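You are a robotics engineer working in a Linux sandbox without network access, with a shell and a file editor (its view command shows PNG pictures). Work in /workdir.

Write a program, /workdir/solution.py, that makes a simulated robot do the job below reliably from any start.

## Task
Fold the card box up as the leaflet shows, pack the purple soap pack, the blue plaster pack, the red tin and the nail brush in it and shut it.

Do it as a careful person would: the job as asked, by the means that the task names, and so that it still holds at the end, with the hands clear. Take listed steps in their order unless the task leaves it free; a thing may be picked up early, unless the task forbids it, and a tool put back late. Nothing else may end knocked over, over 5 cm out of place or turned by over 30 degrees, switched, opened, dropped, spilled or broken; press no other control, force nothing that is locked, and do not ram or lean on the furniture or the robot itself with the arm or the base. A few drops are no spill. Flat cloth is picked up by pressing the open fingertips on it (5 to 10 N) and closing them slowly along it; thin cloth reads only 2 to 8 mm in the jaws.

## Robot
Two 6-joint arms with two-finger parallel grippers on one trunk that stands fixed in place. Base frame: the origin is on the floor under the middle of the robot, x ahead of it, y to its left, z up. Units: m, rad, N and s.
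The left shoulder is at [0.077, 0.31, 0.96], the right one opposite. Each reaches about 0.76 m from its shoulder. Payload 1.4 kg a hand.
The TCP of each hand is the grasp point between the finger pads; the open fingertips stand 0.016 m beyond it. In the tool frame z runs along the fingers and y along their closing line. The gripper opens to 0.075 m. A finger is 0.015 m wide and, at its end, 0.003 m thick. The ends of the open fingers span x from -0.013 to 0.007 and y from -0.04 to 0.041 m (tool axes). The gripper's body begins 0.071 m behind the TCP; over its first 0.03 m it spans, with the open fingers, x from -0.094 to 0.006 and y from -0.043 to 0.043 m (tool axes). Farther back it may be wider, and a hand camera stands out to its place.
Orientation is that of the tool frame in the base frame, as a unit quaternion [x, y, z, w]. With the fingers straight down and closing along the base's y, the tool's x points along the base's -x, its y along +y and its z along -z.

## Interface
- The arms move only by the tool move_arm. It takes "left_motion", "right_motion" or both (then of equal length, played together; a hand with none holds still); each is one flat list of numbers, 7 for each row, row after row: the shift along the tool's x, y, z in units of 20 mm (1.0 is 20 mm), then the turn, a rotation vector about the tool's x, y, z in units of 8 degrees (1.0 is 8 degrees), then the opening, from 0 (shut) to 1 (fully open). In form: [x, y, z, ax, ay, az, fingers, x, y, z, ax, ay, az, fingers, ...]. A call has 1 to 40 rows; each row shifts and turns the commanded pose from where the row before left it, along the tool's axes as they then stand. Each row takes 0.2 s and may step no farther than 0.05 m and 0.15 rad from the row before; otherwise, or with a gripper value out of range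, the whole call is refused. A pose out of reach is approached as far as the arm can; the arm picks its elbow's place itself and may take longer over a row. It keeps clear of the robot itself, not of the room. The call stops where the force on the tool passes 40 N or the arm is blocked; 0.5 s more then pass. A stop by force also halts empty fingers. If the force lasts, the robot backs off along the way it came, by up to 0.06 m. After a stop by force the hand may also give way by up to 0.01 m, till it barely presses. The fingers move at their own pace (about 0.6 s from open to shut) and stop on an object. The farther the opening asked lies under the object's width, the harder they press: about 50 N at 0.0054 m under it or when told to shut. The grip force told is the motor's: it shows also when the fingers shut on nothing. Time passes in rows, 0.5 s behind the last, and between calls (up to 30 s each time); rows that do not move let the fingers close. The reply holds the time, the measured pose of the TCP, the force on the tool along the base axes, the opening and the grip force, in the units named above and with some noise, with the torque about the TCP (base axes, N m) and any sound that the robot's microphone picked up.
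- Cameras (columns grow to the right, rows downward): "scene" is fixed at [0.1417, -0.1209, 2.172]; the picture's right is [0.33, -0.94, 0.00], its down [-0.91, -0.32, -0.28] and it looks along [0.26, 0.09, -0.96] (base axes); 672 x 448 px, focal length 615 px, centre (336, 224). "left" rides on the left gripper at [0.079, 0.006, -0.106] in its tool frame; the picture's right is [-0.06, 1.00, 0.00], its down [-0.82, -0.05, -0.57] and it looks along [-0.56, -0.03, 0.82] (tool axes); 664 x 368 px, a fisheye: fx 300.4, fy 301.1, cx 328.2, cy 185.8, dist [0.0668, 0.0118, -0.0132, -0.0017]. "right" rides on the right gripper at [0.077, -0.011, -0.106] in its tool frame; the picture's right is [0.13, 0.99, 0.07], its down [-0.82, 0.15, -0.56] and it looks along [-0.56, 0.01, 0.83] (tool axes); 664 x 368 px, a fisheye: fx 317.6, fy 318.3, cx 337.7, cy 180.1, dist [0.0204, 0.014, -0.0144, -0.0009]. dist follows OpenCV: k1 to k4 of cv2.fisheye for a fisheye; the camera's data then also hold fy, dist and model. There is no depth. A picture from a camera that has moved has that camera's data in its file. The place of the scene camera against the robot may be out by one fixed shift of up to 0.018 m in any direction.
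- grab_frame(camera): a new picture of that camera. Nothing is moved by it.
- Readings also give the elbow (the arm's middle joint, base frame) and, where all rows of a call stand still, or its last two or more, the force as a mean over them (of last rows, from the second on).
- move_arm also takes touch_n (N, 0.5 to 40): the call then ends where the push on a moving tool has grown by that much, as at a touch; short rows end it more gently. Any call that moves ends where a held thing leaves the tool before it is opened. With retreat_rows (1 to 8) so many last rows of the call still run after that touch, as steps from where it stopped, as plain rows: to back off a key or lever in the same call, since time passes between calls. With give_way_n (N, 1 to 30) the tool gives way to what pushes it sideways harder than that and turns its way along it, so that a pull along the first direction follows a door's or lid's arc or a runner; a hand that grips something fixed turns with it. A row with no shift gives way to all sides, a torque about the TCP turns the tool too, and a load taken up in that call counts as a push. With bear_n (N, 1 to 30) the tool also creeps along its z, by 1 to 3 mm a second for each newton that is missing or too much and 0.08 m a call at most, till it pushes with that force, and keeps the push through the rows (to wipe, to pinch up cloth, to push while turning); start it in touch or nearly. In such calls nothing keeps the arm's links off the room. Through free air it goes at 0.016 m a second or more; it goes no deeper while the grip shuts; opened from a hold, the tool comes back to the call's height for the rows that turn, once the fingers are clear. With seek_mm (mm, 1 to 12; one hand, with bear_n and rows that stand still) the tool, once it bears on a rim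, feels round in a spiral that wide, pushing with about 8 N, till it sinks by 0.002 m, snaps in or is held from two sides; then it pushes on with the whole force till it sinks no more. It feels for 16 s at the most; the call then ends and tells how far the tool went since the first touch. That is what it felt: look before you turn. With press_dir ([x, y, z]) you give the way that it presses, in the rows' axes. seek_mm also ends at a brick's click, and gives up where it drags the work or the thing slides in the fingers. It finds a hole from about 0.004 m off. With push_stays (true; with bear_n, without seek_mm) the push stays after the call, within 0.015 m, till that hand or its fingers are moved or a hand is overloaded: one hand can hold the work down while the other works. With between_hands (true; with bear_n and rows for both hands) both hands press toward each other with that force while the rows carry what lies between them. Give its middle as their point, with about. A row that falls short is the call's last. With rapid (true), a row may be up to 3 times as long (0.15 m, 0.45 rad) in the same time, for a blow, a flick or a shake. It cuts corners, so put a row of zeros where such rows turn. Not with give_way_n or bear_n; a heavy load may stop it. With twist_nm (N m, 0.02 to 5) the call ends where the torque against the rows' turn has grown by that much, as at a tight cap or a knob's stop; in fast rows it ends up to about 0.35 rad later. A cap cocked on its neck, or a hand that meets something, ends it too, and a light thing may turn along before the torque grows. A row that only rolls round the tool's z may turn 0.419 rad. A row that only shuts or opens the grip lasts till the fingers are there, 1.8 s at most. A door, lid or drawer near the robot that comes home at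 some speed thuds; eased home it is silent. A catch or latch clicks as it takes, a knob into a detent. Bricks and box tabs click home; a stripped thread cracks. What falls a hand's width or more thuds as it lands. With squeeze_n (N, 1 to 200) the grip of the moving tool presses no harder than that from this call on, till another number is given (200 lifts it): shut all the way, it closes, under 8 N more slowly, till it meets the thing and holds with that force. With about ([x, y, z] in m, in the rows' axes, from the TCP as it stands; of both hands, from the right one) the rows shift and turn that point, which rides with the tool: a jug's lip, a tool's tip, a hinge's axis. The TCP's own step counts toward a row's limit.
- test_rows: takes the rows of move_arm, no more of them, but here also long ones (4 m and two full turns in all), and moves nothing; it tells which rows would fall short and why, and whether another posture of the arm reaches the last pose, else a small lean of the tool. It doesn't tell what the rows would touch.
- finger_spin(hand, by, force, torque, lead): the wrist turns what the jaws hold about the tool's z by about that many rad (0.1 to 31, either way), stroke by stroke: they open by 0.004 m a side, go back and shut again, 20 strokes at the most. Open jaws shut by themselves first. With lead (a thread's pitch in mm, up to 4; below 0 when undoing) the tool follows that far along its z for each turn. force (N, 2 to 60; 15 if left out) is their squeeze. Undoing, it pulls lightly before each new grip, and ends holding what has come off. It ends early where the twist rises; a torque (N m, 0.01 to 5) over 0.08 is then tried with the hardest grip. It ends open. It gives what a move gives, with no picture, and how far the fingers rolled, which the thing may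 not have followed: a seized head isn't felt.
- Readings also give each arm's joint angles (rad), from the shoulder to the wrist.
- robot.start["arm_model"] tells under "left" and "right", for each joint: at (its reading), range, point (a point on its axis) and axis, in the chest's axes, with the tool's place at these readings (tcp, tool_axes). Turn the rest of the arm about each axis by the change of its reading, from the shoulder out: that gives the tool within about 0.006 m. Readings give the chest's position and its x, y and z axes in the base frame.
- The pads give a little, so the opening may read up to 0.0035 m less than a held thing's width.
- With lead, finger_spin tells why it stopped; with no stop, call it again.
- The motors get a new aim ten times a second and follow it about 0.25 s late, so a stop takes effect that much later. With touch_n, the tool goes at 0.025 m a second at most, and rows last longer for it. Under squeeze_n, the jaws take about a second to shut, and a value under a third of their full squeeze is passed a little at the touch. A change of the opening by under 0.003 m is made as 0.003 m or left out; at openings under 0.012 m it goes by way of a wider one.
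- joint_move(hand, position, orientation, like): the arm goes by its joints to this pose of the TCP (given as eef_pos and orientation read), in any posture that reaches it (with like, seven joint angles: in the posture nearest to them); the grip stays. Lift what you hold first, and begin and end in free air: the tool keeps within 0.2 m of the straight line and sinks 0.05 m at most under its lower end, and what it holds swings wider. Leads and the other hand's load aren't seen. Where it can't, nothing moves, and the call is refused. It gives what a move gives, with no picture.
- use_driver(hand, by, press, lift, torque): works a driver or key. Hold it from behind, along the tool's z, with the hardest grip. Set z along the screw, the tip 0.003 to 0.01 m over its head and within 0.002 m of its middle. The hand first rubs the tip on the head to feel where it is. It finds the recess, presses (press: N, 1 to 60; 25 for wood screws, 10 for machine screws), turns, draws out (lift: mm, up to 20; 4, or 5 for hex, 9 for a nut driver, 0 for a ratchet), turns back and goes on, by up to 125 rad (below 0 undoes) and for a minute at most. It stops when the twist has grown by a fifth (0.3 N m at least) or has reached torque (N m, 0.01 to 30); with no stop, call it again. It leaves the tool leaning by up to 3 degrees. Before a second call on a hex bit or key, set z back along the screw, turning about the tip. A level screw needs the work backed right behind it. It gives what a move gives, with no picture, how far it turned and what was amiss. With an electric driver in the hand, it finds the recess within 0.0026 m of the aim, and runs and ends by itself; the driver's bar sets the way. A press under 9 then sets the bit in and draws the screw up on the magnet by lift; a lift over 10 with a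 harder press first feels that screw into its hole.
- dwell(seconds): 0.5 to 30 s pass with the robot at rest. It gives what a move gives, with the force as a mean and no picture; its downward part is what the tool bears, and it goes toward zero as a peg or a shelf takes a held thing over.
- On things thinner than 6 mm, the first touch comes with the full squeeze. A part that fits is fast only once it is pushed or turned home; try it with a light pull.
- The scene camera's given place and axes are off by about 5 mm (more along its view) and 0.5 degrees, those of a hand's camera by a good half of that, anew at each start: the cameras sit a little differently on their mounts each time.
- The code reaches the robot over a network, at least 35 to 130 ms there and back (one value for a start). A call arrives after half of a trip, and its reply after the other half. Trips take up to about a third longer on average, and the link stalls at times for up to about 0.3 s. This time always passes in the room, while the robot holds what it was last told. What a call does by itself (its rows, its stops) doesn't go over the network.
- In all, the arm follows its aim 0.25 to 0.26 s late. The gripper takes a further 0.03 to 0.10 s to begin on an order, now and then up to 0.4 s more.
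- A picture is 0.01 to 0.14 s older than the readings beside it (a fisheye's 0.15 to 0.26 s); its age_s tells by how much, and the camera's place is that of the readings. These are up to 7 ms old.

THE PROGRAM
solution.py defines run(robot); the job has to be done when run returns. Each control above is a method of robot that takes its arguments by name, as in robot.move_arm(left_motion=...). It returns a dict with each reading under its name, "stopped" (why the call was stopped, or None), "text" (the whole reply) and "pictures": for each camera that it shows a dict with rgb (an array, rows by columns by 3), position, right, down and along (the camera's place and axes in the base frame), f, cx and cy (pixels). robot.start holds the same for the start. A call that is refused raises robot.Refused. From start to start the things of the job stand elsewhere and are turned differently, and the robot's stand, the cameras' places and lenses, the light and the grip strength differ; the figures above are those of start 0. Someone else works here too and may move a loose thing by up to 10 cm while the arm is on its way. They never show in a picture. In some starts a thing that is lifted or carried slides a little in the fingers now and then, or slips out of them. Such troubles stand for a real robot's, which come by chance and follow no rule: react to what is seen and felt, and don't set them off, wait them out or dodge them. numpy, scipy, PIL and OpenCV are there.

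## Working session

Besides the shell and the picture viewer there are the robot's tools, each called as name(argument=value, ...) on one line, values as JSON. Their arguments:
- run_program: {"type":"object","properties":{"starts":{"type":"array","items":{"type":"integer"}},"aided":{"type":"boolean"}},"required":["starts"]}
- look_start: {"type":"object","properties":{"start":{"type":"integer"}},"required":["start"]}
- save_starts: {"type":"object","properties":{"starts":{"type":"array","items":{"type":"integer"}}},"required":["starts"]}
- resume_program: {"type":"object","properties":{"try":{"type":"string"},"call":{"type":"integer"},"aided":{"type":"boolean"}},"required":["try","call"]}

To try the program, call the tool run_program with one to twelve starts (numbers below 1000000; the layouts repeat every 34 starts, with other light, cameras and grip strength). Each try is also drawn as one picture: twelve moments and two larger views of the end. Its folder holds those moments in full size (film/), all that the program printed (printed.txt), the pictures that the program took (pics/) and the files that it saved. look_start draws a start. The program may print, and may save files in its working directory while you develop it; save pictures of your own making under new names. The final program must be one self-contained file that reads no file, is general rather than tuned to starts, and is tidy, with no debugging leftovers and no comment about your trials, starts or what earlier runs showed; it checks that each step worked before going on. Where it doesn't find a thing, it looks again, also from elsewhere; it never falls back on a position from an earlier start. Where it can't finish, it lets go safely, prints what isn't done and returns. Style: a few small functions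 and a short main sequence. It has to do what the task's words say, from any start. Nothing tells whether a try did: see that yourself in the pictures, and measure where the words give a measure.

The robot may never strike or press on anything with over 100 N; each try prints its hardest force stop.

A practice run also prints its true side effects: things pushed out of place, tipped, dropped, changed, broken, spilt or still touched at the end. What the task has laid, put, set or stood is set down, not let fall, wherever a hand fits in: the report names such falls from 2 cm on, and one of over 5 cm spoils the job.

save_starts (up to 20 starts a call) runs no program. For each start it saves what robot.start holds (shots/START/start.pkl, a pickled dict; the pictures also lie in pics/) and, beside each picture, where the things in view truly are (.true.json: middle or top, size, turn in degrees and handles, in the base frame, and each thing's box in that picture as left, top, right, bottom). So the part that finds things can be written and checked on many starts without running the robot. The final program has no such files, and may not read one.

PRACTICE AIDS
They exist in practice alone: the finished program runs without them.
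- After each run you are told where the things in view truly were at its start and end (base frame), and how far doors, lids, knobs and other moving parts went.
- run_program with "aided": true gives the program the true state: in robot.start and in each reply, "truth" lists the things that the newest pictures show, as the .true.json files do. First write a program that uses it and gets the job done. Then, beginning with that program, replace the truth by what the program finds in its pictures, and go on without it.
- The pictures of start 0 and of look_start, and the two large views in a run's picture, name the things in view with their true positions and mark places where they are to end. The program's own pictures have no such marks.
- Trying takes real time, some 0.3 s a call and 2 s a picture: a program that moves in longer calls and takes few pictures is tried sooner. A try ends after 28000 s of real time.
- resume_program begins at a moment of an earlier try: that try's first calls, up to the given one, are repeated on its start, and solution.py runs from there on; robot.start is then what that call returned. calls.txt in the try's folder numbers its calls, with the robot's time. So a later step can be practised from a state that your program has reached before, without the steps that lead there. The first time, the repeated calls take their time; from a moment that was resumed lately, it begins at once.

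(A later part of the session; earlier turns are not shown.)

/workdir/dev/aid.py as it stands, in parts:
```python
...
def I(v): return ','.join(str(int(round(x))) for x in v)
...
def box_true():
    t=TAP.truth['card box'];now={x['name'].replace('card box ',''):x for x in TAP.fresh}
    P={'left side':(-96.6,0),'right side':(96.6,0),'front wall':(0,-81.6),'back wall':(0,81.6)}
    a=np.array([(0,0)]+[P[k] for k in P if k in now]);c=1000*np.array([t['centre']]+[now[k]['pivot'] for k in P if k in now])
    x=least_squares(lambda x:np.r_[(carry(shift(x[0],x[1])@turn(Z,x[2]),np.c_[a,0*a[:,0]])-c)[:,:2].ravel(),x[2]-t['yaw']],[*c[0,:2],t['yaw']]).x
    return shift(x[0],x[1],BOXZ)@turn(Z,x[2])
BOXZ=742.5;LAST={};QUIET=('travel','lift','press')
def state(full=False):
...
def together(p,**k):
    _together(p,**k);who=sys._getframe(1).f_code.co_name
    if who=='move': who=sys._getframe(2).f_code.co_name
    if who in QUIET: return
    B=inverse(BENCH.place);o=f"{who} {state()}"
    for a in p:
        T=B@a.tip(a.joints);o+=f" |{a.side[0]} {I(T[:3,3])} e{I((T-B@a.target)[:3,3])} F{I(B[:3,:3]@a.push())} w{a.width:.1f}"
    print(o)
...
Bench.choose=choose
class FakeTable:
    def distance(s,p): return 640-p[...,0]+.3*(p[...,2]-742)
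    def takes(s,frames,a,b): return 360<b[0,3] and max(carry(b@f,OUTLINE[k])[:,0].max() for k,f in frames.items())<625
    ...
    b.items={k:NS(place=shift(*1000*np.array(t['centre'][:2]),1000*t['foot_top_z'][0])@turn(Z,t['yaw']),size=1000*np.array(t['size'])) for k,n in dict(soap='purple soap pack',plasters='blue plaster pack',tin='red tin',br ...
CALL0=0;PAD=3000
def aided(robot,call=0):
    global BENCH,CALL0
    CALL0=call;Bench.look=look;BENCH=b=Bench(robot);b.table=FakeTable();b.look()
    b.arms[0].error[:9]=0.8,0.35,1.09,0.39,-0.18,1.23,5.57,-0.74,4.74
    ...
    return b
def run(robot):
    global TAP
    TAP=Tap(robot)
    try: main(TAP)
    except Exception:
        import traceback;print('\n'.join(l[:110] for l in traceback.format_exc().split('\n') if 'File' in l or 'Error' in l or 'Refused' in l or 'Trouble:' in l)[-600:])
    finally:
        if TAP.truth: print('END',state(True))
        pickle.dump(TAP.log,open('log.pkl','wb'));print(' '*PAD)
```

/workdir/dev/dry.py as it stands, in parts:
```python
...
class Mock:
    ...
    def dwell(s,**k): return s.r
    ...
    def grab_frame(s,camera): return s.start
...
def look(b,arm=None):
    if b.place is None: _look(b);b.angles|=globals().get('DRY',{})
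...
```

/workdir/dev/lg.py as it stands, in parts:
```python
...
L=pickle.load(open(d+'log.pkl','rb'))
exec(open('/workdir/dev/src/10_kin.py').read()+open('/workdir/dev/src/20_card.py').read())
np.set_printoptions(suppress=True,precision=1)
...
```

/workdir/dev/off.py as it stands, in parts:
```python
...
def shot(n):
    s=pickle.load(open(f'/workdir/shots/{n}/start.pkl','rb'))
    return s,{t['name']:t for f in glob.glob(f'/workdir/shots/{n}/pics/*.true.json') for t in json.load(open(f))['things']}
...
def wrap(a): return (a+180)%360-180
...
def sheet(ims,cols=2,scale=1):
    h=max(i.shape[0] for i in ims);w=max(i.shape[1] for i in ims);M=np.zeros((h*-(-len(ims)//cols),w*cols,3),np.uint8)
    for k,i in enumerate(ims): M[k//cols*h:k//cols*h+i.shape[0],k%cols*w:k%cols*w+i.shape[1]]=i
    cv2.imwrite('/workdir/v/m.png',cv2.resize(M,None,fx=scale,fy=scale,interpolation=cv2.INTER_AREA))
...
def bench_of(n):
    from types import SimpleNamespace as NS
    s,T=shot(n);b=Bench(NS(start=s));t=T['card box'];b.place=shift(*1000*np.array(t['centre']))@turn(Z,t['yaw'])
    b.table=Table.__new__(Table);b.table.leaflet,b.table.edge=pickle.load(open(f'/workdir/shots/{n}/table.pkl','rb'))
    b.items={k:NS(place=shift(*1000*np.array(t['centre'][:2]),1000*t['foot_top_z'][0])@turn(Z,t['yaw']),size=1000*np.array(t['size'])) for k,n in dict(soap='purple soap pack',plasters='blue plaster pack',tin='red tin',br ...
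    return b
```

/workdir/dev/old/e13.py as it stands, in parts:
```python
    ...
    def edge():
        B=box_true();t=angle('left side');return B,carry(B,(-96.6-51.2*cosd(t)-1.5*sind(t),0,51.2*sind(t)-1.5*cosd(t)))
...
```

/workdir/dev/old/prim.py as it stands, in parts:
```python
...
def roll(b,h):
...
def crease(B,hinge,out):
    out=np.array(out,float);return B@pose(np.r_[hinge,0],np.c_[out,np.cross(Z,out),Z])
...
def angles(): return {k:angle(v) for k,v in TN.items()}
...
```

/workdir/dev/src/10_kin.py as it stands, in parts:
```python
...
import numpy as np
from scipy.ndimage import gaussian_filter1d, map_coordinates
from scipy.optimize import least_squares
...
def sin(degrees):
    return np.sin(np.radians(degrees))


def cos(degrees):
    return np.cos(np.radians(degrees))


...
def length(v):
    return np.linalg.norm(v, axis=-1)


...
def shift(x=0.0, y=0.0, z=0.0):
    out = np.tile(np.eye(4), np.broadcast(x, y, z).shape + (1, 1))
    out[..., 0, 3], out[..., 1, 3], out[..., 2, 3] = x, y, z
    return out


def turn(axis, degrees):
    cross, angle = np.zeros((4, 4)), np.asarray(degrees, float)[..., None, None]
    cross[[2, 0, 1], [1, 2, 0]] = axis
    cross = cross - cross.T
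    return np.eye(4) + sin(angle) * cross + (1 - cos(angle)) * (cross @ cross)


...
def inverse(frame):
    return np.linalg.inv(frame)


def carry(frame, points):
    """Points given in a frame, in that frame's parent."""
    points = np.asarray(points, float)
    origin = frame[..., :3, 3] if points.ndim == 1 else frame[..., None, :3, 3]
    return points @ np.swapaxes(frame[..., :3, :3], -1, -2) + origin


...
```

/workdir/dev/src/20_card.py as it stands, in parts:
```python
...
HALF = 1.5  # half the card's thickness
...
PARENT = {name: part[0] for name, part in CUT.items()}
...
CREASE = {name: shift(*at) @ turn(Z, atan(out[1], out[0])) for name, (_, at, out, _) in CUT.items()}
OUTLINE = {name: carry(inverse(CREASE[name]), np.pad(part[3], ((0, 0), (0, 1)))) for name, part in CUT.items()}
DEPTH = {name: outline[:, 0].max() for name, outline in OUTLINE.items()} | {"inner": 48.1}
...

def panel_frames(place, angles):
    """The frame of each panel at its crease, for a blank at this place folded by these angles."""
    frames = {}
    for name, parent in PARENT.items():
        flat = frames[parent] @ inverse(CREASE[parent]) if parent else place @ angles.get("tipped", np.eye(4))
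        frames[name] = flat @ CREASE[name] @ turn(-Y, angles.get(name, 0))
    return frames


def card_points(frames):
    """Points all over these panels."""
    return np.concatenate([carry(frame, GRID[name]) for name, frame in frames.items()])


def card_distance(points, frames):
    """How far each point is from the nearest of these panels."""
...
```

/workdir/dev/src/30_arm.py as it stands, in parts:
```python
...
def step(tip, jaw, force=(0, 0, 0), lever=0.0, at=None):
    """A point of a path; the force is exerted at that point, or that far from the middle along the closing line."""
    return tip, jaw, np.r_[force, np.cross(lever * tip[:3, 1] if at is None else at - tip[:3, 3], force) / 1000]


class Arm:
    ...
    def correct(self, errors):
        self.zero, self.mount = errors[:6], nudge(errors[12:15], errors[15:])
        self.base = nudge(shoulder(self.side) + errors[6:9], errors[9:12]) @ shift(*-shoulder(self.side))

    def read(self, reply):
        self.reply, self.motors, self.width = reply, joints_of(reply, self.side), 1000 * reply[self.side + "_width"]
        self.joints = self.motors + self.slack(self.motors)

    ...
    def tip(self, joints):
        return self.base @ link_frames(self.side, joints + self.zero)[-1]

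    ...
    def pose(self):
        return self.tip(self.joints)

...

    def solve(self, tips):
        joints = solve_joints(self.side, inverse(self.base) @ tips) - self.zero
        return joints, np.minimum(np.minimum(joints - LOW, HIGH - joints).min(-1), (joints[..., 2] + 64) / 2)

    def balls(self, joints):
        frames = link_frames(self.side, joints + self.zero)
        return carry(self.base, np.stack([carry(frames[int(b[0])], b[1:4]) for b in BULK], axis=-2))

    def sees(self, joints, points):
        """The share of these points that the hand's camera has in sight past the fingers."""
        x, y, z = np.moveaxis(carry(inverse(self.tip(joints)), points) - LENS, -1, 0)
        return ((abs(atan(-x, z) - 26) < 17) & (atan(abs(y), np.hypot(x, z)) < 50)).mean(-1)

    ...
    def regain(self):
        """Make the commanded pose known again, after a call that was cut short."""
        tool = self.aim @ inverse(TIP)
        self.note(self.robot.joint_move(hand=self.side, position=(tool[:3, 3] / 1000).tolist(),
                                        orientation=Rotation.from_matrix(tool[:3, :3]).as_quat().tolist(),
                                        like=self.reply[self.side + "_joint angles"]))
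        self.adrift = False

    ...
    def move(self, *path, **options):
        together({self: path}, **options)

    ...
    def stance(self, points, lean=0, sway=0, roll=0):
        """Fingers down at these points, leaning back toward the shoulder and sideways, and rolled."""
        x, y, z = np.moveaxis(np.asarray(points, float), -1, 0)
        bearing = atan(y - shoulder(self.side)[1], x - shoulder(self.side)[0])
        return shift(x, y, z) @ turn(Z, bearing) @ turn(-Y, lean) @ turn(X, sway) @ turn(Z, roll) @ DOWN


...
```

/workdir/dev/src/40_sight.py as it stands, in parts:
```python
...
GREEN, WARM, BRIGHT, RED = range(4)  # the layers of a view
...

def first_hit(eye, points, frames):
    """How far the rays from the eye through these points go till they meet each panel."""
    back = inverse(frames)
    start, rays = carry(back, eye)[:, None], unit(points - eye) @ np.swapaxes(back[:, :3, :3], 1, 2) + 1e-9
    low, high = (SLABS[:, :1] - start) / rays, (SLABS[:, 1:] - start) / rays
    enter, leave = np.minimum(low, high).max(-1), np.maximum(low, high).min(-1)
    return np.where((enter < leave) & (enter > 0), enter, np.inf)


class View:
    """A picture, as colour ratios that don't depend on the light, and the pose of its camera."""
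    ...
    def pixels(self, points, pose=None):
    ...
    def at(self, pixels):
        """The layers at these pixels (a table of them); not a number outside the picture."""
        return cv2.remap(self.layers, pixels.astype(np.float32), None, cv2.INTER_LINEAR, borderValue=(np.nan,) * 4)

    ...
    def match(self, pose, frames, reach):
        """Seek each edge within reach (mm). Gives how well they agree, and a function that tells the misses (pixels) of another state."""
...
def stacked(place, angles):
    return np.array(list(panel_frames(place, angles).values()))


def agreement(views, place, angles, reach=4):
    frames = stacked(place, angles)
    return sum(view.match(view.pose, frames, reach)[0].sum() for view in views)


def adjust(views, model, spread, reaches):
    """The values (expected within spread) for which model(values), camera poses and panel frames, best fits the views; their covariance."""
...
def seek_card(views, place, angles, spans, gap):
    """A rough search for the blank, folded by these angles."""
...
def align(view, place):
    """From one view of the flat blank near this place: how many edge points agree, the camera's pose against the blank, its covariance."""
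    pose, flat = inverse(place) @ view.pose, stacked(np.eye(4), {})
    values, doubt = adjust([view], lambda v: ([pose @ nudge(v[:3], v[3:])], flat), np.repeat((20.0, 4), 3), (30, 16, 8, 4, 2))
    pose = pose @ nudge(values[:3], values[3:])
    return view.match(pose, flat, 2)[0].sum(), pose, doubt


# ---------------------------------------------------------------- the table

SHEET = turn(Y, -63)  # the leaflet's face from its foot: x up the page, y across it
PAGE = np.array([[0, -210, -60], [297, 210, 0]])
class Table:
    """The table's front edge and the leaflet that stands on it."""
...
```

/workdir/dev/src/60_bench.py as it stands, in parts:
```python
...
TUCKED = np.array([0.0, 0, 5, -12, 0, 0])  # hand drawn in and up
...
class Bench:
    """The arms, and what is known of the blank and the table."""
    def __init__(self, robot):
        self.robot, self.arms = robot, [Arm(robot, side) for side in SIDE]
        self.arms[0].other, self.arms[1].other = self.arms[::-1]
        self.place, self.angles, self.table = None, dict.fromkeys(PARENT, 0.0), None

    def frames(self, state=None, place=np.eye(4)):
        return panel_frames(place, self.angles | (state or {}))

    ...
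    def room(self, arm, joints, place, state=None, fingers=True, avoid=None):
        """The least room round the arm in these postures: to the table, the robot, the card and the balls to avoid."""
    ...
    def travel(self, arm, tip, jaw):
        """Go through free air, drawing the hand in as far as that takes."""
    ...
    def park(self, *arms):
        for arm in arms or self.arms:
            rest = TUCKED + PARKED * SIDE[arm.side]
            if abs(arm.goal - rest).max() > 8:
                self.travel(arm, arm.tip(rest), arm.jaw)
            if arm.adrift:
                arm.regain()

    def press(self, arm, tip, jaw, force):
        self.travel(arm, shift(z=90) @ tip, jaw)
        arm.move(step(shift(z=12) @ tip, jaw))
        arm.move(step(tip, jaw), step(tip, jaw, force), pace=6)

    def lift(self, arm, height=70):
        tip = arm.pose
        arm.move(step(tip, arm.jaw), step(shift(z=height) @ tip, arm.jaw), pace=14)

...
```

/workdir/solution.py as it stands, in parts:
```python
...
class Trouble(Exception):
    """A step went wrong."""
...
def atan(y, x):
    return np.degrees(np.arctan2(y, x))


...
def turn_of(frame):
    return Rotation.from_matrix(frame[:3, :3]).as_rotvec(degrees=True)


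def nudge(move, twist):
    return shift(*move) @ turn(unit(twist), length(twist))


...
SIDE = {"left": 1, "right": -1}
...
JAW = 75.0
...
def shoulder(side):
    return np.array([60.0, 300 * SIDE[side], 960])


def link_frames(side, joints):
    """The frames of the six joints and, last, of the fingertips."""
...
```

View /workdir/v/m.png

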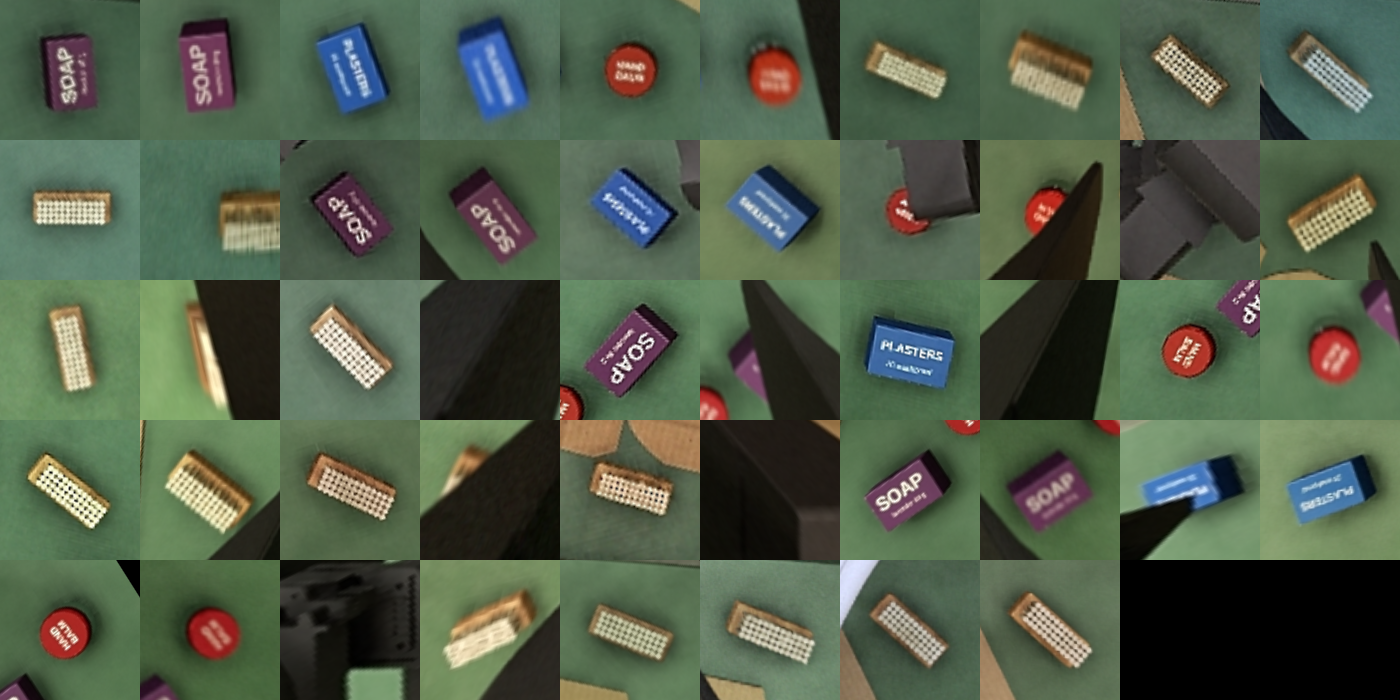

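```bash
cd /workdir/dev; cat > src/45_items.py <<'E'


# ---------------------------------------------------------------- the things to pack

TALL = 22
KINDS = {  # usual length and width, and a test of how much greener, warmer and brighter than the table a spot is
    "soap pack": ((73, 47), lambda green, warm, bright: (green < -0.72) & (warm > -0.55) & (warm < 0.1 - 0.35 * green) & (bright < 0)),
    "plaster pack": ((74, 47), lambda green, warm, bright: (warm < -0.6) & (green > 0.8 * warm)),
    "tin": ((51, 51), lambda green, warm, bright: (green < -0.75) & (warm > 0.1 - 0.45 * green)),
    "nail brush": ((82, 32), lambda green, warm, bright: (warm - green > 0.3) & (warm > 0.02) & (green > -0.7) & (bright + warm > -0.1)),
}
COMPASS = np.array([cos(np.arange(360)), sin(np.arange(360))])


def ground(middle, across, pitch):
    """A level mesh of points."""
    x, y = np.meshgrid(*(np.arange(-half, half + 1, pitch) for half in across), indexing="ij")
    return np.dstack([x, y, 0 * x]) + middle


def tints(view, points):
    """How much greener, warmer and brighter than the table these points look."""
    spots = view.at(view.pixels(ground((500, 0, points[0, 0, 2]), (250, 450), 10))).reshape(-1, 4)
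    spots = spots[spots[:, BRIGHT] > 4]
    usual = np.median(spots[spots[:, RED] <= 0.6 * np.percentile(spots[:, RED], 3)], axis=0) if len(spots) else np.nan
    return np.moveaxis(view.at(view.pixels(points)) - usual, -1, 0)[:3]


class Item:
    """A thing to pack: its place (the middle of its foot, x along it) and its size."""

    def __init__(self, name):
        self.name, self.place, self.packed = name, None, False
        self.size, self.test = KINDS[name]

    def seek(self, views, points, free):
        """Find it among the free ones of these points, which are at half its height: as a spot of its colour amid the table's."""
        own, table = np.zeros((2, *free.shape))
        for view in views:
            green, warm, bright = tints(view, points)
            own += self.test(green, warm, bright)
            table += np.hypot(green, warm) < 0.16
        share = (own - table) * free / (own + table + 1)
        score = gaussian_filter(share, 3) - 0.7 * gaussian_filter(share, 10)
        score *= gaussian_filter(1.0 * (table > own), 12) > 0.3
        self.place = shift(*points.reshape(-1, 3)[np.argmax(score)] - TALL / 2 * Z)
        return score.max() > 0.25

    def measure(self, views, frames):
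        """Take its outline from the nearest view that shows it whole. The card's frames tell what isn't the brush."""
        points = ground(self.place[:3, 3], (75, 75), 1)
        for view in sorted(views, key=lambda view: length(view.pose[:3, 3] - self.place[:3, 3]) / view.lens["f"]):
            eye, mask = view.pose[:3, 3], self.test(*tints(view, points))
            mask[mask] = np.isinf(first_hit(eye, points[mask], frames, 2)).all(0)
            mask = cv2.morphologyEx(cv2.morphologyEx(np.uint8(mask), cv2.MORPH_CLOSE, np.ones((5, 5))), cv2.MORPH_OPEN, np.ones((4, 4)))
            labels = cv2.connectedComponents(mask)[1]
            counts = np.bincount(labels[50:100, 50:100].ravel())[1:]
            if not counts.any():
                continue
            support = ((points[labels == 1 + np.argmax(counts)] - eye)[:, :2] @ COMPASS).max(0)
            support = np.minimum(support, support * (1 - TALL / (eye[2] - self.place[2, 3])))
            width = support + np.roll(support, 180)
            yaw = np.argmin(width + 1.2 * np.roll(width, -90))
            size = np.array([width[yaw], width[yaw - 90]])
            if (abs(size - KINDS[self.name][0]) < (11, 8)).all():
                self.place, self.size = shift(*eye[:2] + COMPASS @ support / 180, self.place[2, 3]) @ turn(Z, yaw), size
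                return True
        return False

    def distance(self, points):
        local, corner = carry(inverse(self.place), points), np.r_[self.size, 2 * TALL] / 2
        return length(local - np.clip(local, -corner, corner))
E
sed -i 's/from scipy.ndimage import gaussian_filter1d, map_coordinates/from scipy.ndimage import gaussian_filter/' src/10_kin.py
sed -i 's/def first_hit(eye, points, frames):/def first_hit(eye, points, frames, margin=0):/; s/low, high = (SLABS\[:, :1\] - start) \/ rays, (SLABS\[:, 1:\] - start) \/ rays/low, high = (SLABS[:, :1] - margin - start) \/ rays, (SLABS[:, 1:] + margin - start) \/ rays/' src/40_sight.py
cat > t4.py <<'E'
from off import *
N={'soap pack':'purple soap pack','plaster pack':'blue plaster pack','tin':'red tin','nail brush':'nail brush'};E={k:[] for k in N}
for n in range(34):
    s,T=shot(n);b=bench_of(n);P=b.place;V=[View(p) for p in s['pictures'].values()]
    for v in V: v.pose=P@align(v,seek_card([v],P,{},(60,60,12),20))[1]
    pts=ground((500,0,P[2,3]-HALF+TALL/2),(350,750),4);free=(card_distance(pts,b.frames(place=P))>10)&(b.table.distance(pts)>10)&(carry(inverse(b.table.edge),pts)[...,0]>0)
    for k,name in N.items():
        it=Item(k);f=it.seek(V,pts,free);t=T.get(name)
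        if not t: print(n,k,'no truth',f);continue
        e0=it.place[:2,3]-1000*np.array(t['centre'][:2]);m=it.measure(V,stacked(P,{}));e=np.r_[it.place[:2,3]-1000*np.array(t['centre'][:2]),(wrap(2*(yaw(it.place)-t['yaw']))/2)*(k!='tin'),it.size-1000*np.array(t['size'][:2])]
        if not(f and m) or abs(e[:3]).max()>6: print(n,k,f,m,e0,e)
        else: E[k].append(e)
for k in E: print(k,np.mean(E[k],0),np.std(E[k],0))
E
python3 t4.py
```

```text
0 tin True False [1. 0.] [ 1.  0. -0. -1. -1.]
1 soap pack True True [-19.  -9.] [ -7.6   2.2   0.  -12.1  -3.7]
1 plaster pack True True [ 2. 23.] [-2.3  6.4  0.  -4.7 -6.9]
1 nail brush True True [6. 8.] [-3.   6.4 -1.  -1.1 -7.9]
2 soap pack True False [ -4. -17.] [ -4. -17. -88.   6.   4.]
2 tin True False [8. 4.] [ 8.  4.  0. -3. -3.]
2 nail brush True True [9. 5.] [-6.  -1.5 -1.  -7.3 -3.9]
3 soap pack True False [-11.  17.] [-11.  17.  42.   6.   4.]
3 tin True False [ 3. -2.] [ 3. -2. -0.  1.  1.]
4 tin True False [3. 2.] [ 3.  2. -0.  1.  1.]
4 nail brush True False [  1. -16.] [  1. -16.  89.   3.   1.]
5 tin True False [4. 8.] [ 4.  8.  0. -3. -3.]
6 soap pack True False [171. 710.] [171. 710.  -9.   3.   2.]
6 tin True False [ 3. -1.] [ 3. -1. -0.  3.  3.]
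6 nail brush True True [-2. 25.] [ 9.1 48.9  0.   3.6  2.6]
7 tin True False [3. 6.] [ 3.  6. -0.  2.  2.]
9 tin True False [ 4. -4.] [ 4. -4. -0.  4.  4.]
11 tin True False [-3.  2.] [-3.  2.  0.  2.  2.]
15 plaster pack True False [ -1. -14.] [ -1. -14.  44.   4.   3.]
16 tin True False [-2.  1.] [-2.  1.  0.  3.  3.]
17 nail brush True True [ 4. 16.] [-2.4  7.7  0.  -5.  -5.3]
18 tin True False [2. 0.] [2. 0. 0. 0. 0.]
19 tin True False [ 0. -3.] [ 0. -3.  0. -3. -3.]
21 tin True False [4. 1.] [4. 1. 0. 3. 3.]
22 tin True True [6. 2.] [ 6.3  0.6 -0.  -2.4 -8. ]
23 tin True False [ 2. -1.] [ 2. -1.  0. -3. -3.]
24 nail brush True False [-289. -446.] [-289. -446.  -73.    3.    1.]
26 tin True False [-1.  3.] [-1.  3.  0.  3.  3.]
27 plaster pack True False [-12.  20.] [-12.  20.  70.   5.   4.]
27 tin True False [ 2. -1.] [ 2. -1. -0.  1.  1.]
28 tin True False [ 4. -5.] [ 4. -5.  0.  0.  0.]
28 nail brush True False [ 2. 16.] [  2.  16. -85.   5.   2.]
30 tin True True [8. 2.] [ 6.6 -0.4 -0.  -5.  -7.3]
31 tin True False [-2.  6.] [-2.  6.  0.  2.  2.]
32 soap pack True False [-14.   3.] [-14.   3.  29.   0.   0.]
32 plaster pack True False [-9. 18.] [-9. 18. 70.  5.  4.]
32 tin True False [1. 7.] [ 1.  7. -0.  0.  0.]
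33 tin True False [ 0. -1.] [ 0. -1. -0.  2.  2.]
soap pack [ 0.7  1.5  0.  -2.3 -2.9] [2.2 1.5 0.5 2.  2. ]
plaster pack [ 0.1  1.  -0.1 -3.7 -3. ] [2.3 2.6 0.7 2.8 2. ]
tin [ 1.4  0.8  0.  -4.9 -6.4] [1.9 1.7 0.  1.2 1.6]
nail brush [-0.5  1.4 -0.3 -3.4 -2.2] [2.3 2.7 0.9 2.3 2.5]
```

```bash
cd /workdir/dev; cat > t5.py <<'E'
from off import *
ims=[]
for n,k in ((24,'nail brush'),(6,'nail brush'),(1,'soap pack'),(1,'plaster pack'),(28,'nail brush'),(4,'tin'),(4,'nail brush'),(3,'soap pack')):
    s,T=shot(n);b=bench_of(n);P=b.place;V=[View(p) for p in s['pictures'].values()]
    for v in V: v.pose=P@align(v,seek_card([v],P,{},(60,60,12),20))[1]
    t=[t for m,t in T.items() if m.endswith(k)][0];g=ground((*1000*np.array(t['centre'][:2]),P[2,3]),(70,70),1)
    for v in V:
        im=cv2.remap(v.lens['rgb'][...,::-1].copy(),v.pixels(g).astype(np.float32),None,1);gr,wa,br=tints(v,g)
        ims+=[im,np.uint8(255*np.dstack([np.hypot(gr,wa)>.3,np.hypot(gr,wa)<.16,KINDS[k][1](gr,wa,br)]))]
sheet(ims,12)
E
python3 t5.py
```

```text
(no output)
```

View /workdir/v/m.png

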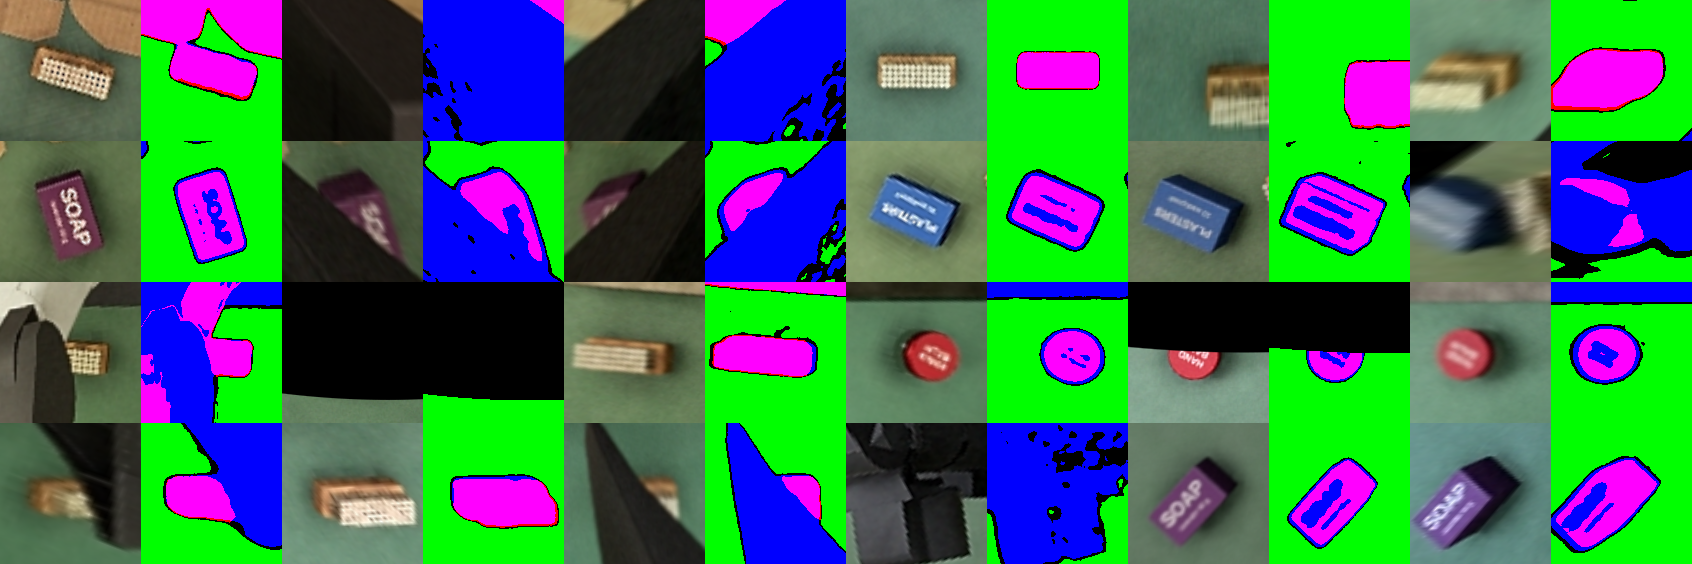

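```bash
cd /workdir/dev; python3 - <<'E'
p='/workdir/dev/src/45_items.py';s=open(p).read()
s=s.replace("""            own += self.test(green, warm, bright)
""","""            own += cv2.morphologyEx(np.uint8(self.test(green, warm, bright)), cv2.MORPH_CLOSE, np.ones((5, 5)))
""")
s=s.replace("""            support = np.minimum(support, support * (1 - TALL / (eye[2] - self.place[2, 3])))
""","""            low = 12 if self.name == "tin" else 0  # only its lid is red
            support = 1 + np.minimum(*(support * (1 - z / (eye[2] - self.place[2, 3])) for z in (low, TALL - 1)))
""")
s=s.replace("< (11, 8)).all():","< (10, 7)).all():").replace("0.7 * gaussian_filter(share, 10)","0.5 * gaussian_filter(share, 10)").replace("gaussian_filter(share, 3)","gaussian_filter(share, 3.5)").replace("> 0.25\n","> 0.15\n")
open(p,'w').write(s)

p='/workdir/dev/src/60_bench.py';s=open(p).read()
s=s.replace('''        self.place, self.angles, self.table = None, dict.fromkeys(PARENT, 0.0), None
''','''        self.place, self.angles = shift(420, -60, 740), dict.fromkeys([*PARENT, "tilt"], 0.0)
        self.table, self.scene, self.items, self.views = None, None, [Item(name) for name in KINDS], []

    def snap(self, arm):
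        """A view from this arm's hand, or with None from the scene camera."""
        camera = arm.side if arm else "scene"
        view = View(self.robot.grab_frame(camera=camera)["pictures"][camera])
        if arm:
            view.joints, view.mount = arm.joints, inverse(link_frames(arm.side, arm.motors)[-1]) @ view.pose
            view.pose = arm.camera(view)
        elif self.scene is not None:
            view.pose = self.scene
        return view

    def look(self, arm, *changed):
        """Find the blank's place, as this hand has it, and its angles; those of the changed creases may be far from what is expected."""
        self.robot.dwell(seconds=0.5)
        self.views = [self.snap(owner) for owner in (arm, arm.other, None)]
        self.place, self.angles = track(self.views, self.place, self.angles, changed)
''')
open(p,'w').write(s)
p='/workdir/dev/src/30_arm.py';s=open(p).read()
s=s.replace('''    def solve(self, tips):''','''    def camera(self, view):
        return self.tip(view.joints) @ view.mount @ self.mount

    def solve(self, tips):''')
open(p,'w').write(s)
p='/workdir/dev/src/20_card.py';s=open(p).read()
s=s.replace('''    frames = {}
    for name, parent in PARENT.items():
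        flat = frames[parent] @ inverse(CREASE[parent]) if parent else place @ angles.get("tipped", np.eye(4))
        frames[name] = flat @ CREASE[name] @ turn(-Y, angles.get(name, 0))
    return frames
''','''    frames = {"bottom": place @ angles.get("tipped", rolled("back", angles.get("tilt", 0)))}
    for name, bend in zip(HINGE, turn(-Y, [angles.get(name, 0) for name in HINGE])):
        frames[name] = frames[PARENT[name]] @ HINGE[name] @ bend
    return frames
''')
s=s.replace('''def panel_frames(place, angles):
    """The frame of each panel at its crease, for a blank at this place folded by these angles."""''','''def rolled(name, angle):
    """The pose of the bottom when it is rolled up about this crease."""
    return CREASE[name] @ turn(Y, angle) @ inverse(CREASE[name])


def panel_frames(place, angles):
    """Each panel's frame, for a blank at this place folded by these angles. The bottom may lean on the lid by "tilt" or be held "tipped"."""''')
s=s.replace('''OUTLINE = {''','''HINGE = {name: inverse(CREASE[parent]) @ CREASE[name] for name, parent in PARENT.items() if parent}
OUTLINE = {''',1)
open(p,'w').write(s)
p='/workdir/dev/src/40_sight.py';s=open(p).read()
s=s.replace('''

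# ---------------------------------------------------------------- the table''','''

def refine(views, place, angles):
    """Fit place and angles to the views, of which all but the first may be a little off. Gives the agreement, too."""
    loose = [name for name in angles if abs(angles[name]) > 2]

    def state(v):
        return shift(*v[:3]) @ place @ turn(Z, v[3]), angles | {name: angles[name] + more for name, more in zip(loose, v[4:])}

    def model(v):
        return [view.pose @ nudge(*off) for view, off in zip(views, v[4 + len(loose):].reshape(-1, 2, 3))], stacked(*state(v))

    slips = [(0.3, 0.15)] + [(1.5, 0.15)] * (len(views) - 1)
    values, _ = adjust(views, model, np.r_[8, 8, 1, 3, [4] * len(loose), np.repeat(slips, 3)], (12, 6, 3))
    poses, frames = model(values)
    return sum(view.match(pose, frames, 3)[0].sum() for view, pose in zip(views, poses)), *state(values)


def track(views, place, angles, changed):
    """The blank's place and angles, from where they are expected or, if it fits better, from wherever the blank has got to."""
    fits = []
    for start in (place, seek_card(views, place, angles, (132, 132, 54), 12)):
        if fits and length(stacked(start, angles)[:, :3, 3] - stacked(*fits[0][1:])[:, :3, 3]).max() < 10:
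            break
        fit = refine(views, start, angles)
        for name in changed:
            _, at, now = fit
            best = max([now[name], *range(0, 130, 4)], key=lambda angle: agreement(views, at, now | {name: angle}) + 3 * (angle == now[name]))
            if best != now[name]:
                fit = refine(views, at, now | {name: best})
        fits.append(fit)
    return max(fits, key=lambda fit: fit[0])[1:]


# ---------------------------------------------------------------- the table''')
open(p,'w').write(s)
E
cat > src/65_survey.py <<'E'


# ---------------------------------------------------------------- getting to know the place

SURE = 60  # edge points of the flat blank that have to agree in a view


def find_flat(bench):
    """Find the flat blank and the table round it, from both hands drawn up and the scene camera."""
    for lean in (0, 15, 30):
        for arm in bench.arms:
            arm.move(*(step(tip, JAW) for tip in arm.tip(np.linspace(arm.goal, TUCKED - lean * np.eye(6)[3], 16))), pace=45)
        for arm in bench.arms:
            arm.regain()
        bench.robot.dwell(seconds=0.5)
        views = [bench.snap(owner) for owner in (None, *bench.arms)]
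        fits = [align(view, seek_card([view], bench.place, {}, (180, 280, 180), 20)) for view in views]
        best = np.argmax([fit[0] for fit in fits])
        if fits[best][0] > 1.5 * SURE:
            break
    else:
        raise Trouble("the blank isn't in sight")
    fits = [align(view, seek_card([view], level(views[best].pose @ inverse(fits[best][1])), {}, (60, 60, 12), 20)) for view in views]
    good = [(view, pose) for view, (count, pose, _) in zip(views, fits) if count > SURE]
    bench.place = level(np.mean([view.pose @ inverse(pose) for view, pose in good], axis=0))
    for view, pose in good:
        view.pose = bench.place @ pose
    bench.scene, bench.table = views[0].pose, Table([view for view, _ in good], bench.place[2, 3] - HALF)


def level(frame):
    return shift(*frame[:3, 3]) @ turn(Z, atan(frame[1, 0], frame[0, 0]))


def survey_postures(bench, arm, count):
    """Postures as unlike each other as can be, in all of which the hand's camera sees much of the blank."""
    spots = carry(bench.place, list(product((-120, 0, 120), range(-200, 341, 90), (80, 140, 200))))
    tips = np.concatenate([arm.stance(spots, *s) for s in product((-15, 0, 20, 45), (-45, -20, 0, 20, 45), range(-100, 101, 40))])
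    joints, margin = arm.solve(tips)
    joints = joints[margin > 6]
    joints = joints[arm.sees(joints, card_points(bench.frames(place=bench.place))[::3]) > 0.55]
    joints = joints[bench.room(arm, joints, bench.place, avoid=arm.other.balls(arm.other.joints)) > 40]
    chosen = [arm.joints]
    for _ in range(count):
        chosen.append(joints[np.argmax(length((joints[:, None] - chosen) * (1, 1, 1, 1, 1, 0.6)).min(1))])
    route = [chosen.pop(0)]
    while chosen:
        route.append(chosen.pop(np.argmin(length(chosen - route[-1]))))
    return route


def calibrate(bench, arm):
    """Learn the arm's errors from how the flat blank looks in many postures."""
    shots, errors, spread = [], np.zeros(18), np.repeat((3, 3, 20, 1, 4, 0.3), 3)

    def misses(errors):
        arm.correct(errors * spread)
        gaps = [(weight, inverse(bench.place @ pose) @ arm.camera(view)) for view, pose, weight in shots]
        return np.concatenate([weight @ np.r_[gap[:3, 3], turn_of(gap)] for weight, gap in gaps] + [errors])

    for joints in survey_postures(bench, arm, 12):
        bench.travel(arm, arm.tip(joints), JAW)
        bench.robot.dwell(seconds=0.5)
        view = bench.snap(arm)
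        starts = bench.place, seek_card([view], bench.place, {}, (60, 60, 12), 20)
        count, pose, doubt = max((align(view, start) for start in starts), key=lambda fit: fit[0])
        if count > SURE:
            shots.append((view, pose, np.linalg.cholesky(inverse(doubt + np.diag(np.repeat((0.5, 0.1), 3) ** 2))).T))
            errors = least_squares(misses, errors, loss="soft_l1", max_nfev=12).x
            arm.correct(errors * spread)
    bench.park(arm)
    return len(shots) > 8 and np.percentile(abs(misses(errors)), 90) < 4


def survey(bench):
    """Find the blank and calibrate both arms on it; start again if it is moved meanwhile."""
    for _ in range(3):
        find_flat(bench)
        bench.park()
        if all(calibrate(bench, arm) for arm in bench.arms):
            views = [bench.snap(arm) for arm in bench.arms]
            if all(agreement([view], bench.place, {}) > SURE for view in views):
                return
    raise Trouble("the hands' cameras don't agree on the blank")


def find_items(bench, items):
    """Look for these items from above, from more places if that doesn't show them all."""
    points = ground((500, 0, bench.table.edge[2, 3] + TALL / 2), (350, 750), 4)
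    free = card_distance(points, bench.frames(place=bench.place)) > 10
    free &= (bench.table.distance(points) > 10) & (carry(inverse(bench.table.edge), points)[..., 0] > 0)
    views = [bench.snap(None)]
    for bearings, lean in (((-25, 15), 0), ((-10, 25), 25), ((-45, 0), 15)):
        for arm in bench.arms:
            for bearing in bearings:
                bench.travel(arm, arm.tip(TUCKED + (bearing * SIDE[arm.side], 0, 0, -lean, 0, 0)), JAW)
                bench.robot.dwell(seconds=0.5)
                views.append(bench.snap(arm))
            bench.park(arm)
        items = [item for item in items if not (item.seek(views, points, free) and item.measure(views, stacked(bench.place, bench.angles)))]
        if not items:
            return
    raise Trouble(f"the {items[0].name} isn't in sight")
E
python3 - <<'E'
p='/workdir/dev/aid.py';s=open(p).read()
a=s.index('class FakeTable:');b=s.index('def run(robot):')
s=s[:a]+'''CALL0=0;PAD=3000
IN={'soap pack':'purple soap pack','plaster pack':'blue plaster pack','tin':'red tin','nail brush':'nail brush'}
def YAW(p): return atan(p[1,0],p[0,0])
'''+s[b:]
s=s.replace("a.tip(a.joints)","a.pose").replace("QUIET=('travel','lift','press')","QUIET=('travel','lift','press','find_flat')")
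open(p,'w').write(s)
E
cat > e3.py <<'E'
PAD=0
def main(robot):
    global BENCH
    BENCH=b=Bench(robot);survey(b);G=box_true()@inverse(b.place);print('gauge',I((b.place-box_true())[:3,3]),round(YAW(G),1))
    for a in b.arms: print(a.zero,carry(a.base,shoulder(a.side))-shoulder(a.side),turn_of(a.base),a.mount[:3,3])
    find_items(b,b.items)
    for it in b.items: t=TAP.truth[IN[it.name]];print(it.name,I((G@it.place)[:2,3]-1000*np.array(t['centre'][:2])),round((YAW(G@it.place)-t['yaw']+90)%180-90),I(it.size-1000*np.array(t['size'][:2])),end='; ')
    P=b.place
    for a in b.arms:
        p=min([p for p in carry(P,[(x,y,HALF) for x in(-40,40) for y in(-40,40,170,240)]) if carry(inverse(b.table.edge),p)[0]>40],key=lambda p:abs(length((p-shoulder(a.side))[:2])-400))
        T=a.stance(p,5,0,30);b.travel(a,shift(z=70)@T,40);b.look(a);print('look',(inverse(P)@b.place)[:3,3],end=' ');b.press(a,T,0,-6*Z);print('touch',(inverse(b.place)@a.pose)[2,3].round(1));b.lift(a);b.park(a)
E
cat src/[1-7]*.py aid.py e3.py > ../solution.py; python3 -m pyflakes ../solution.py 2>/dev/null | head; python3 t4.py | tail -22
```

```text
1 soap pack True True [-11.  -5.] [-7.   2.7  0.  -8.5 -1. ]
1 plaster pack True True [-2.  7.] [-2.1  6.   1.  -4.1 -3.9]
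1 nail brush True True [2. 8.] [-2.7  6.  -1.   1.2 -5.1]
6 nail brush True True [-2. 21.] [ 9.9 49.   0.   5.8  6.1]
9 tin True False [ 4. -4.] [ 4. -4. -0.  4.  4.]
11 plaster pack True True [-7.  9.] [ 2.4 -6.9  0.  -2.2 -2.7]
15 plaster pack True False [ -1. -10.] [ -1. -10.  44.   4.   3.]
17 nail brush True True [0. 8.] [-1.9  7.2  0.  -2.4 -2.1]
19 nail brush True False [ -46. -670.] [ -46. -670.   88.    6.    2.]
24 nail brush True False [-293. -442.] [-293. -442.  -73.    3.    1.]
32 plaster pack True False [-1. 10.] [-1. 10. 70.  5.  4.]
32 tin True False [1. 7.] [ 1.  7. -0.  0.  0.]
soap pack [ 1.1  1.5 -0.  -0.3 -0.4] [2.1 1.5 0.7 2.2 1.9]
plaster pack [ 0.4  1.3 -0.2 -1.2 -0.6] [2.3 2.  0.7 1.8 1.7]
tin [ 0.8  1.4  0.  -2.8 -3.9] [2.3 2.4 0.  1.7 2. ]
nail brush [-0.1  1.3 -0.3 -1.1  0.3] [2.5 2.2 0.8 2.1 2.6]
```

run_program(starts=[58,42], aided=true)

```text
start 58: the program ran to its end; ended at 252 s after 127 calls; force stops 0; side effects: none; picture: runs/071_start58/film.png
truly, at the start (base frame, m): card box middle [0.476, -0.07, 0.739], turned -14.0 degrees; purple soap pack middle [0.378, -0.401, 0.749], turned -57.0 degrees; card box inside top [0.477, -0.068, 0.741], turned -14.0 degrees; blue plaster pack middle [0.72, 0.234, 0.747], turned 165.0 degrees; red tin middle [0.374, -0.516, 0.747], turned -87.0 degrees; nail brush middle [0.675, 0.044, 0.749], turned 73.0 degrees; card box left side middle [0.358, -0.04, 0.739], turned to 0.0 degrees (shut 90.0, open 0.0); card box left back ear middle [0.384, 0.064, 0.739], turned to 0.0 degrees (shut 90.0, open 0.0); card box left front ear middle [0.331, -0.144, 0.739], turned to -0.0 degrees (shut 90.0, open 0.0); card box inner wall middle [0.435, -0.229, 0.739],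 turned to -0.0 degrees (shut 90.0, open 0.0); card box left lid wing middle [0.421, 0.164, 0.739], turned to 0.0 degrees (shut 90.0, open 0.0); card box wall top middle [0.442, -0.202, 0.739], turned to -0.0 degrees (shut 90.0, open 0.0); card box front wall middle [0.45, -0.174, 0.739], turned to -0.0 degrees (shut 90.0, open 0.0); card box back wall middle [0.503, 0.034, 0.739], turned to -0.0 degrees (shut 90.0, open 0.0); card box lid middle [0.528, 0.133, 0.739], turned to 0.0 degrees (shut 90.0, open 0.0); card box right front ear middle [0.568, -0.204, 0.739], turned to -0.0 degrees (shut 90.0, open 0.0)
truly, at the end (base frame, m): card box middle [0.476, -0.07, 0.739], turned -14.0 degrees; purple soap pack middle [0.378, -0.401, 0.749], turned -57.0 degrees; card box inside top [0.477, -0.068, 0.741], turned -14.0 degrees; blue plaster pack middle [0.72, 0.234, 0.747], turned 165.0 degrees; red tin middle [0.374, -0.516, 0.747], turned -87.0 degrees; nail brush middle [0.675, 0.044, 0.749], turned 73.0 degrees; card box inner wall middle [0.435, -0.229, 0.739], turned to -0.0 degrees (shut 90.0, open 0.0); card box wall top middle [0.442, -0.202, 0.739], turned to -0.0 degrees (shut 90.0, open 0.0); card box left front ear middle [0.331, -0.144, 0.739], turned to 0.0 degrees (shut 90.0, open 0.0); card box front wall middle [0.45, -0.174, 0.739], turned to 0.0 degrees (shut 90.0, open 0.0); card box left lid wing middle [0.421, 0.164, 0.739], turned to 0.0 degrees (shut 90.0, open 0.0)
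truly, parts that move: card box left side turns from 90 (shut) to 0 (open) degrees: 0 at the start, 0 to 0 on the way, 0 at the end; card box left back ear turns from 90 (shut) to 0 (open) degrees: 0 at the start, 0 to 0 on the way, 0 at the end; card box left front ear turns from 90 (shut) to 0 (open) degrees: -0 at the start, -0 to -0 on the way, 0 at the end; card box inner wall turns from 90 (shut) to 0 (open) degrees: -0 at the start, -0 to -0 on the way, -0 at the end; card box left lid wing turns from 90 (shut) to 0 (open) degrees: 0 at the start, 0 to 0 on the way, 0 at the end; card box wall top turns from 90 (shut) to 0 (open) degrees: -0 at the start, -0 to -0 on the way, -0 at the end; card box front wall turns from 90 (shut) to 0 (open) degrees: -0 at the start, -0 to -0 on the way, 0 at the end; card box back wall turns from 90 (shut) to 0 (open) degrees: -0 at the start, -0 to -0 on the way, -0 at the end
gauge 0,-2,4 0.9
[-0.4  0.  -0.2 -1.3 -1.   0.8] [-0.8  3.8  5.5] [ 0.2 -0.9 -0. ] [ 5.5 -2.5 -1.2]
[-0.6  0.3  0.3  1.5  0.4  1.2] [6.4 3.8 4.2] [-0.3 -1.3 -0.1] [ 0.3 -0.7  0.2]
soap pack 6,2 0 1,2; plaster pack -3,8 0 -5,-1; tin 6,3 88 0,-1; nail brush 1,2 2 5,4; look [1.1 1.5 0.2] touch 1.2
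look [ 1.1 -0.4 -0.2] touch 1.2
END #127 box=476,-70/-14

start 42: the program ran to its end; ended at 218 s after 113 calls; force stops 0; side effects: none; picture: runs/071_start42/film.png
truly, at the start (base frame, m): card box middle [0.483, -0.062, 0.748], turned 156.0 degrees; purple soap pack middle [0.389, -0.491, 0.758], turned -155.0 degrees; card box inside top [0.482, -0.064, 0.75], turned 156.0 degrees; blue plaster pack middle [0.631, 0.183, 0.757], turned 22.0 degrees; red tin middle [0.676, 0.282, 0.757], turned 160.0 degrees; nail brush middle [0.544, -0.57, 0.759], turned -111.0 degrees; card box lid flap middle [0.358, -0.342, 0.748], turned to 0.0 degrees (shut 90.0, open 0.0); card box lid middle [0.398, -0.253, 0.748], turned to -0.0 degrees (shut 90.0, open 0.0); card box left lid wing middle [0.498, -0.302, 0.748], turned to 0.0 degrees (shut 90.0, open 0.0); card box right lid wing middle [0.294, -0.211, 0.748], turned to 0.0 degrees (shut 90.0, open 0.0); card box right front ear middle [0.415, 0.086, 0.748], turned to -0.0 degrees (shut 90.0, open 0.0)
truly, at the end (base frame, m): card box middle [0.483, -0.062, 0.748], turned 156.0 degrees; purple soap pack middle [0.389, -0.491, 0.758], turned -155.0 degrees; card box inside top [0.482, -0.064, 0.75], turned 156.0 degrees; blue plaster pack middle [0.631, 0.183, 0.757], turned 22.0 degrees; red tin middle [0.676, 0.282, 0.757], turned 160.0 degrees; nail brush middle [0.544, -0.57, 0.759], turned -111.0 degrees; card box right side middle [0.371, -0.013, 0.748], turned to -0.0 degrees (shut 90.0, open 0.0); card box front wall middle [0.526, 0.036, 0.748], turned to -0.0 degrees (shut 90.0, open 0.0); card box right front ear middle [0.415, 0.086, 0.748], turned to -0.0 degrees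 (shut 90.0, open 0.0); card box wall top middle [0.538, 0.062, 0.748], turned to -0.0 degrees (shut 90.0, open 0.0); card box inner wall middle [0.55, 0.088, 0.748], turned to -0.0 degrees (shut 90.0, open 0.0); card box back wall middle [0.439, -0.16, 0.748], turned to -0.0 degrees (shut 90.0, open 0.0); card box right back ear middle [0.328, -0.11, 0.748], turned to 0.0 degrees (shut 90.0, open 0.0); card box left side middle [0.594, -0.112, 0.748], turned to -0.0 degrees (shut 90.0, open 0.0); card box left front ear middle [0.638, -0.014, 0.748], turned to -0.0 degrees (shut 90.0, open 0.0); card box left back ear middle [0.551, -0.209, 0.748], turned to 0.0 degrees (shut 90.0, open 0.0)
truly, parts that move: card box lid flap turns from 90 (shut) to 0 (open) degrees: 0 at the start, 0 to 0 on the way, 0 at the end; card box lid turns from 90 (shut) to 0 (open) degrees: -0 at the start, -0 to -0 on the way, -0 at the end; card box left lid wing turns from 90 (shut) to 0 (open) degrees: 0 at the start, 0 to 0 on the way, 0 at the end; card box right lid wing turns from 90 (shut) to 0 (open) degrees: 0 at the start, 0 to 0 on the way, 0 at the end; card box right front ear turns from 90 (shut) to 0 (open) degrees: -0 at the start, -0 to -0 on the way, -0 at the end; card box inner wall turns from 90 (shut) to 0 (open) degrees: -0 at the start, -0 to -0 on the way, -0 at the end; card box right side turns from 90 (shut) to 0 (open) degrees: -0 at the start, -0 to -0 on the way, -0 at the end; card box wall top turns from 90 (shut) to 0 (open) degrees: -0 at the start, -0 to -0 on the way, -0 at the end
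gauge 14,1,8 0.8
[-0.2  0.3 -0.2  0.7 -1.2 -0.4] [20.5  5.  -0.8] [ 0.1 -1.1 -0. ] [-1.3  0.7 -5.1]
[-0.6 -0.5 -0.1  5.3 -0.1  1.7] [31.2  4.9 -2.5] [-0.1 -0.5 -0.1] [ 1.3 -1.6 -0.6]
soap pack 1,-1 1 2,2; plaster pack -1,-4 0 2,-1; tin 0,0 66 -2,-4; nail brush -1,1 0 -3,2; look [-2.  -0.4 -0.4]   File "solution.py", line 1468, in run
  File "solution.py", line 1484, in main
  File "solution.py", line 815, in press
  File "solution.py", line 804, in travel
  File "solution.py", line 327, in move
  File "solution.py", line 1451, in together
  File "solution.py", line 399, in together
<run_path>.Trouble: out of the left hand's reach
END #113 box=483,-62/156
```

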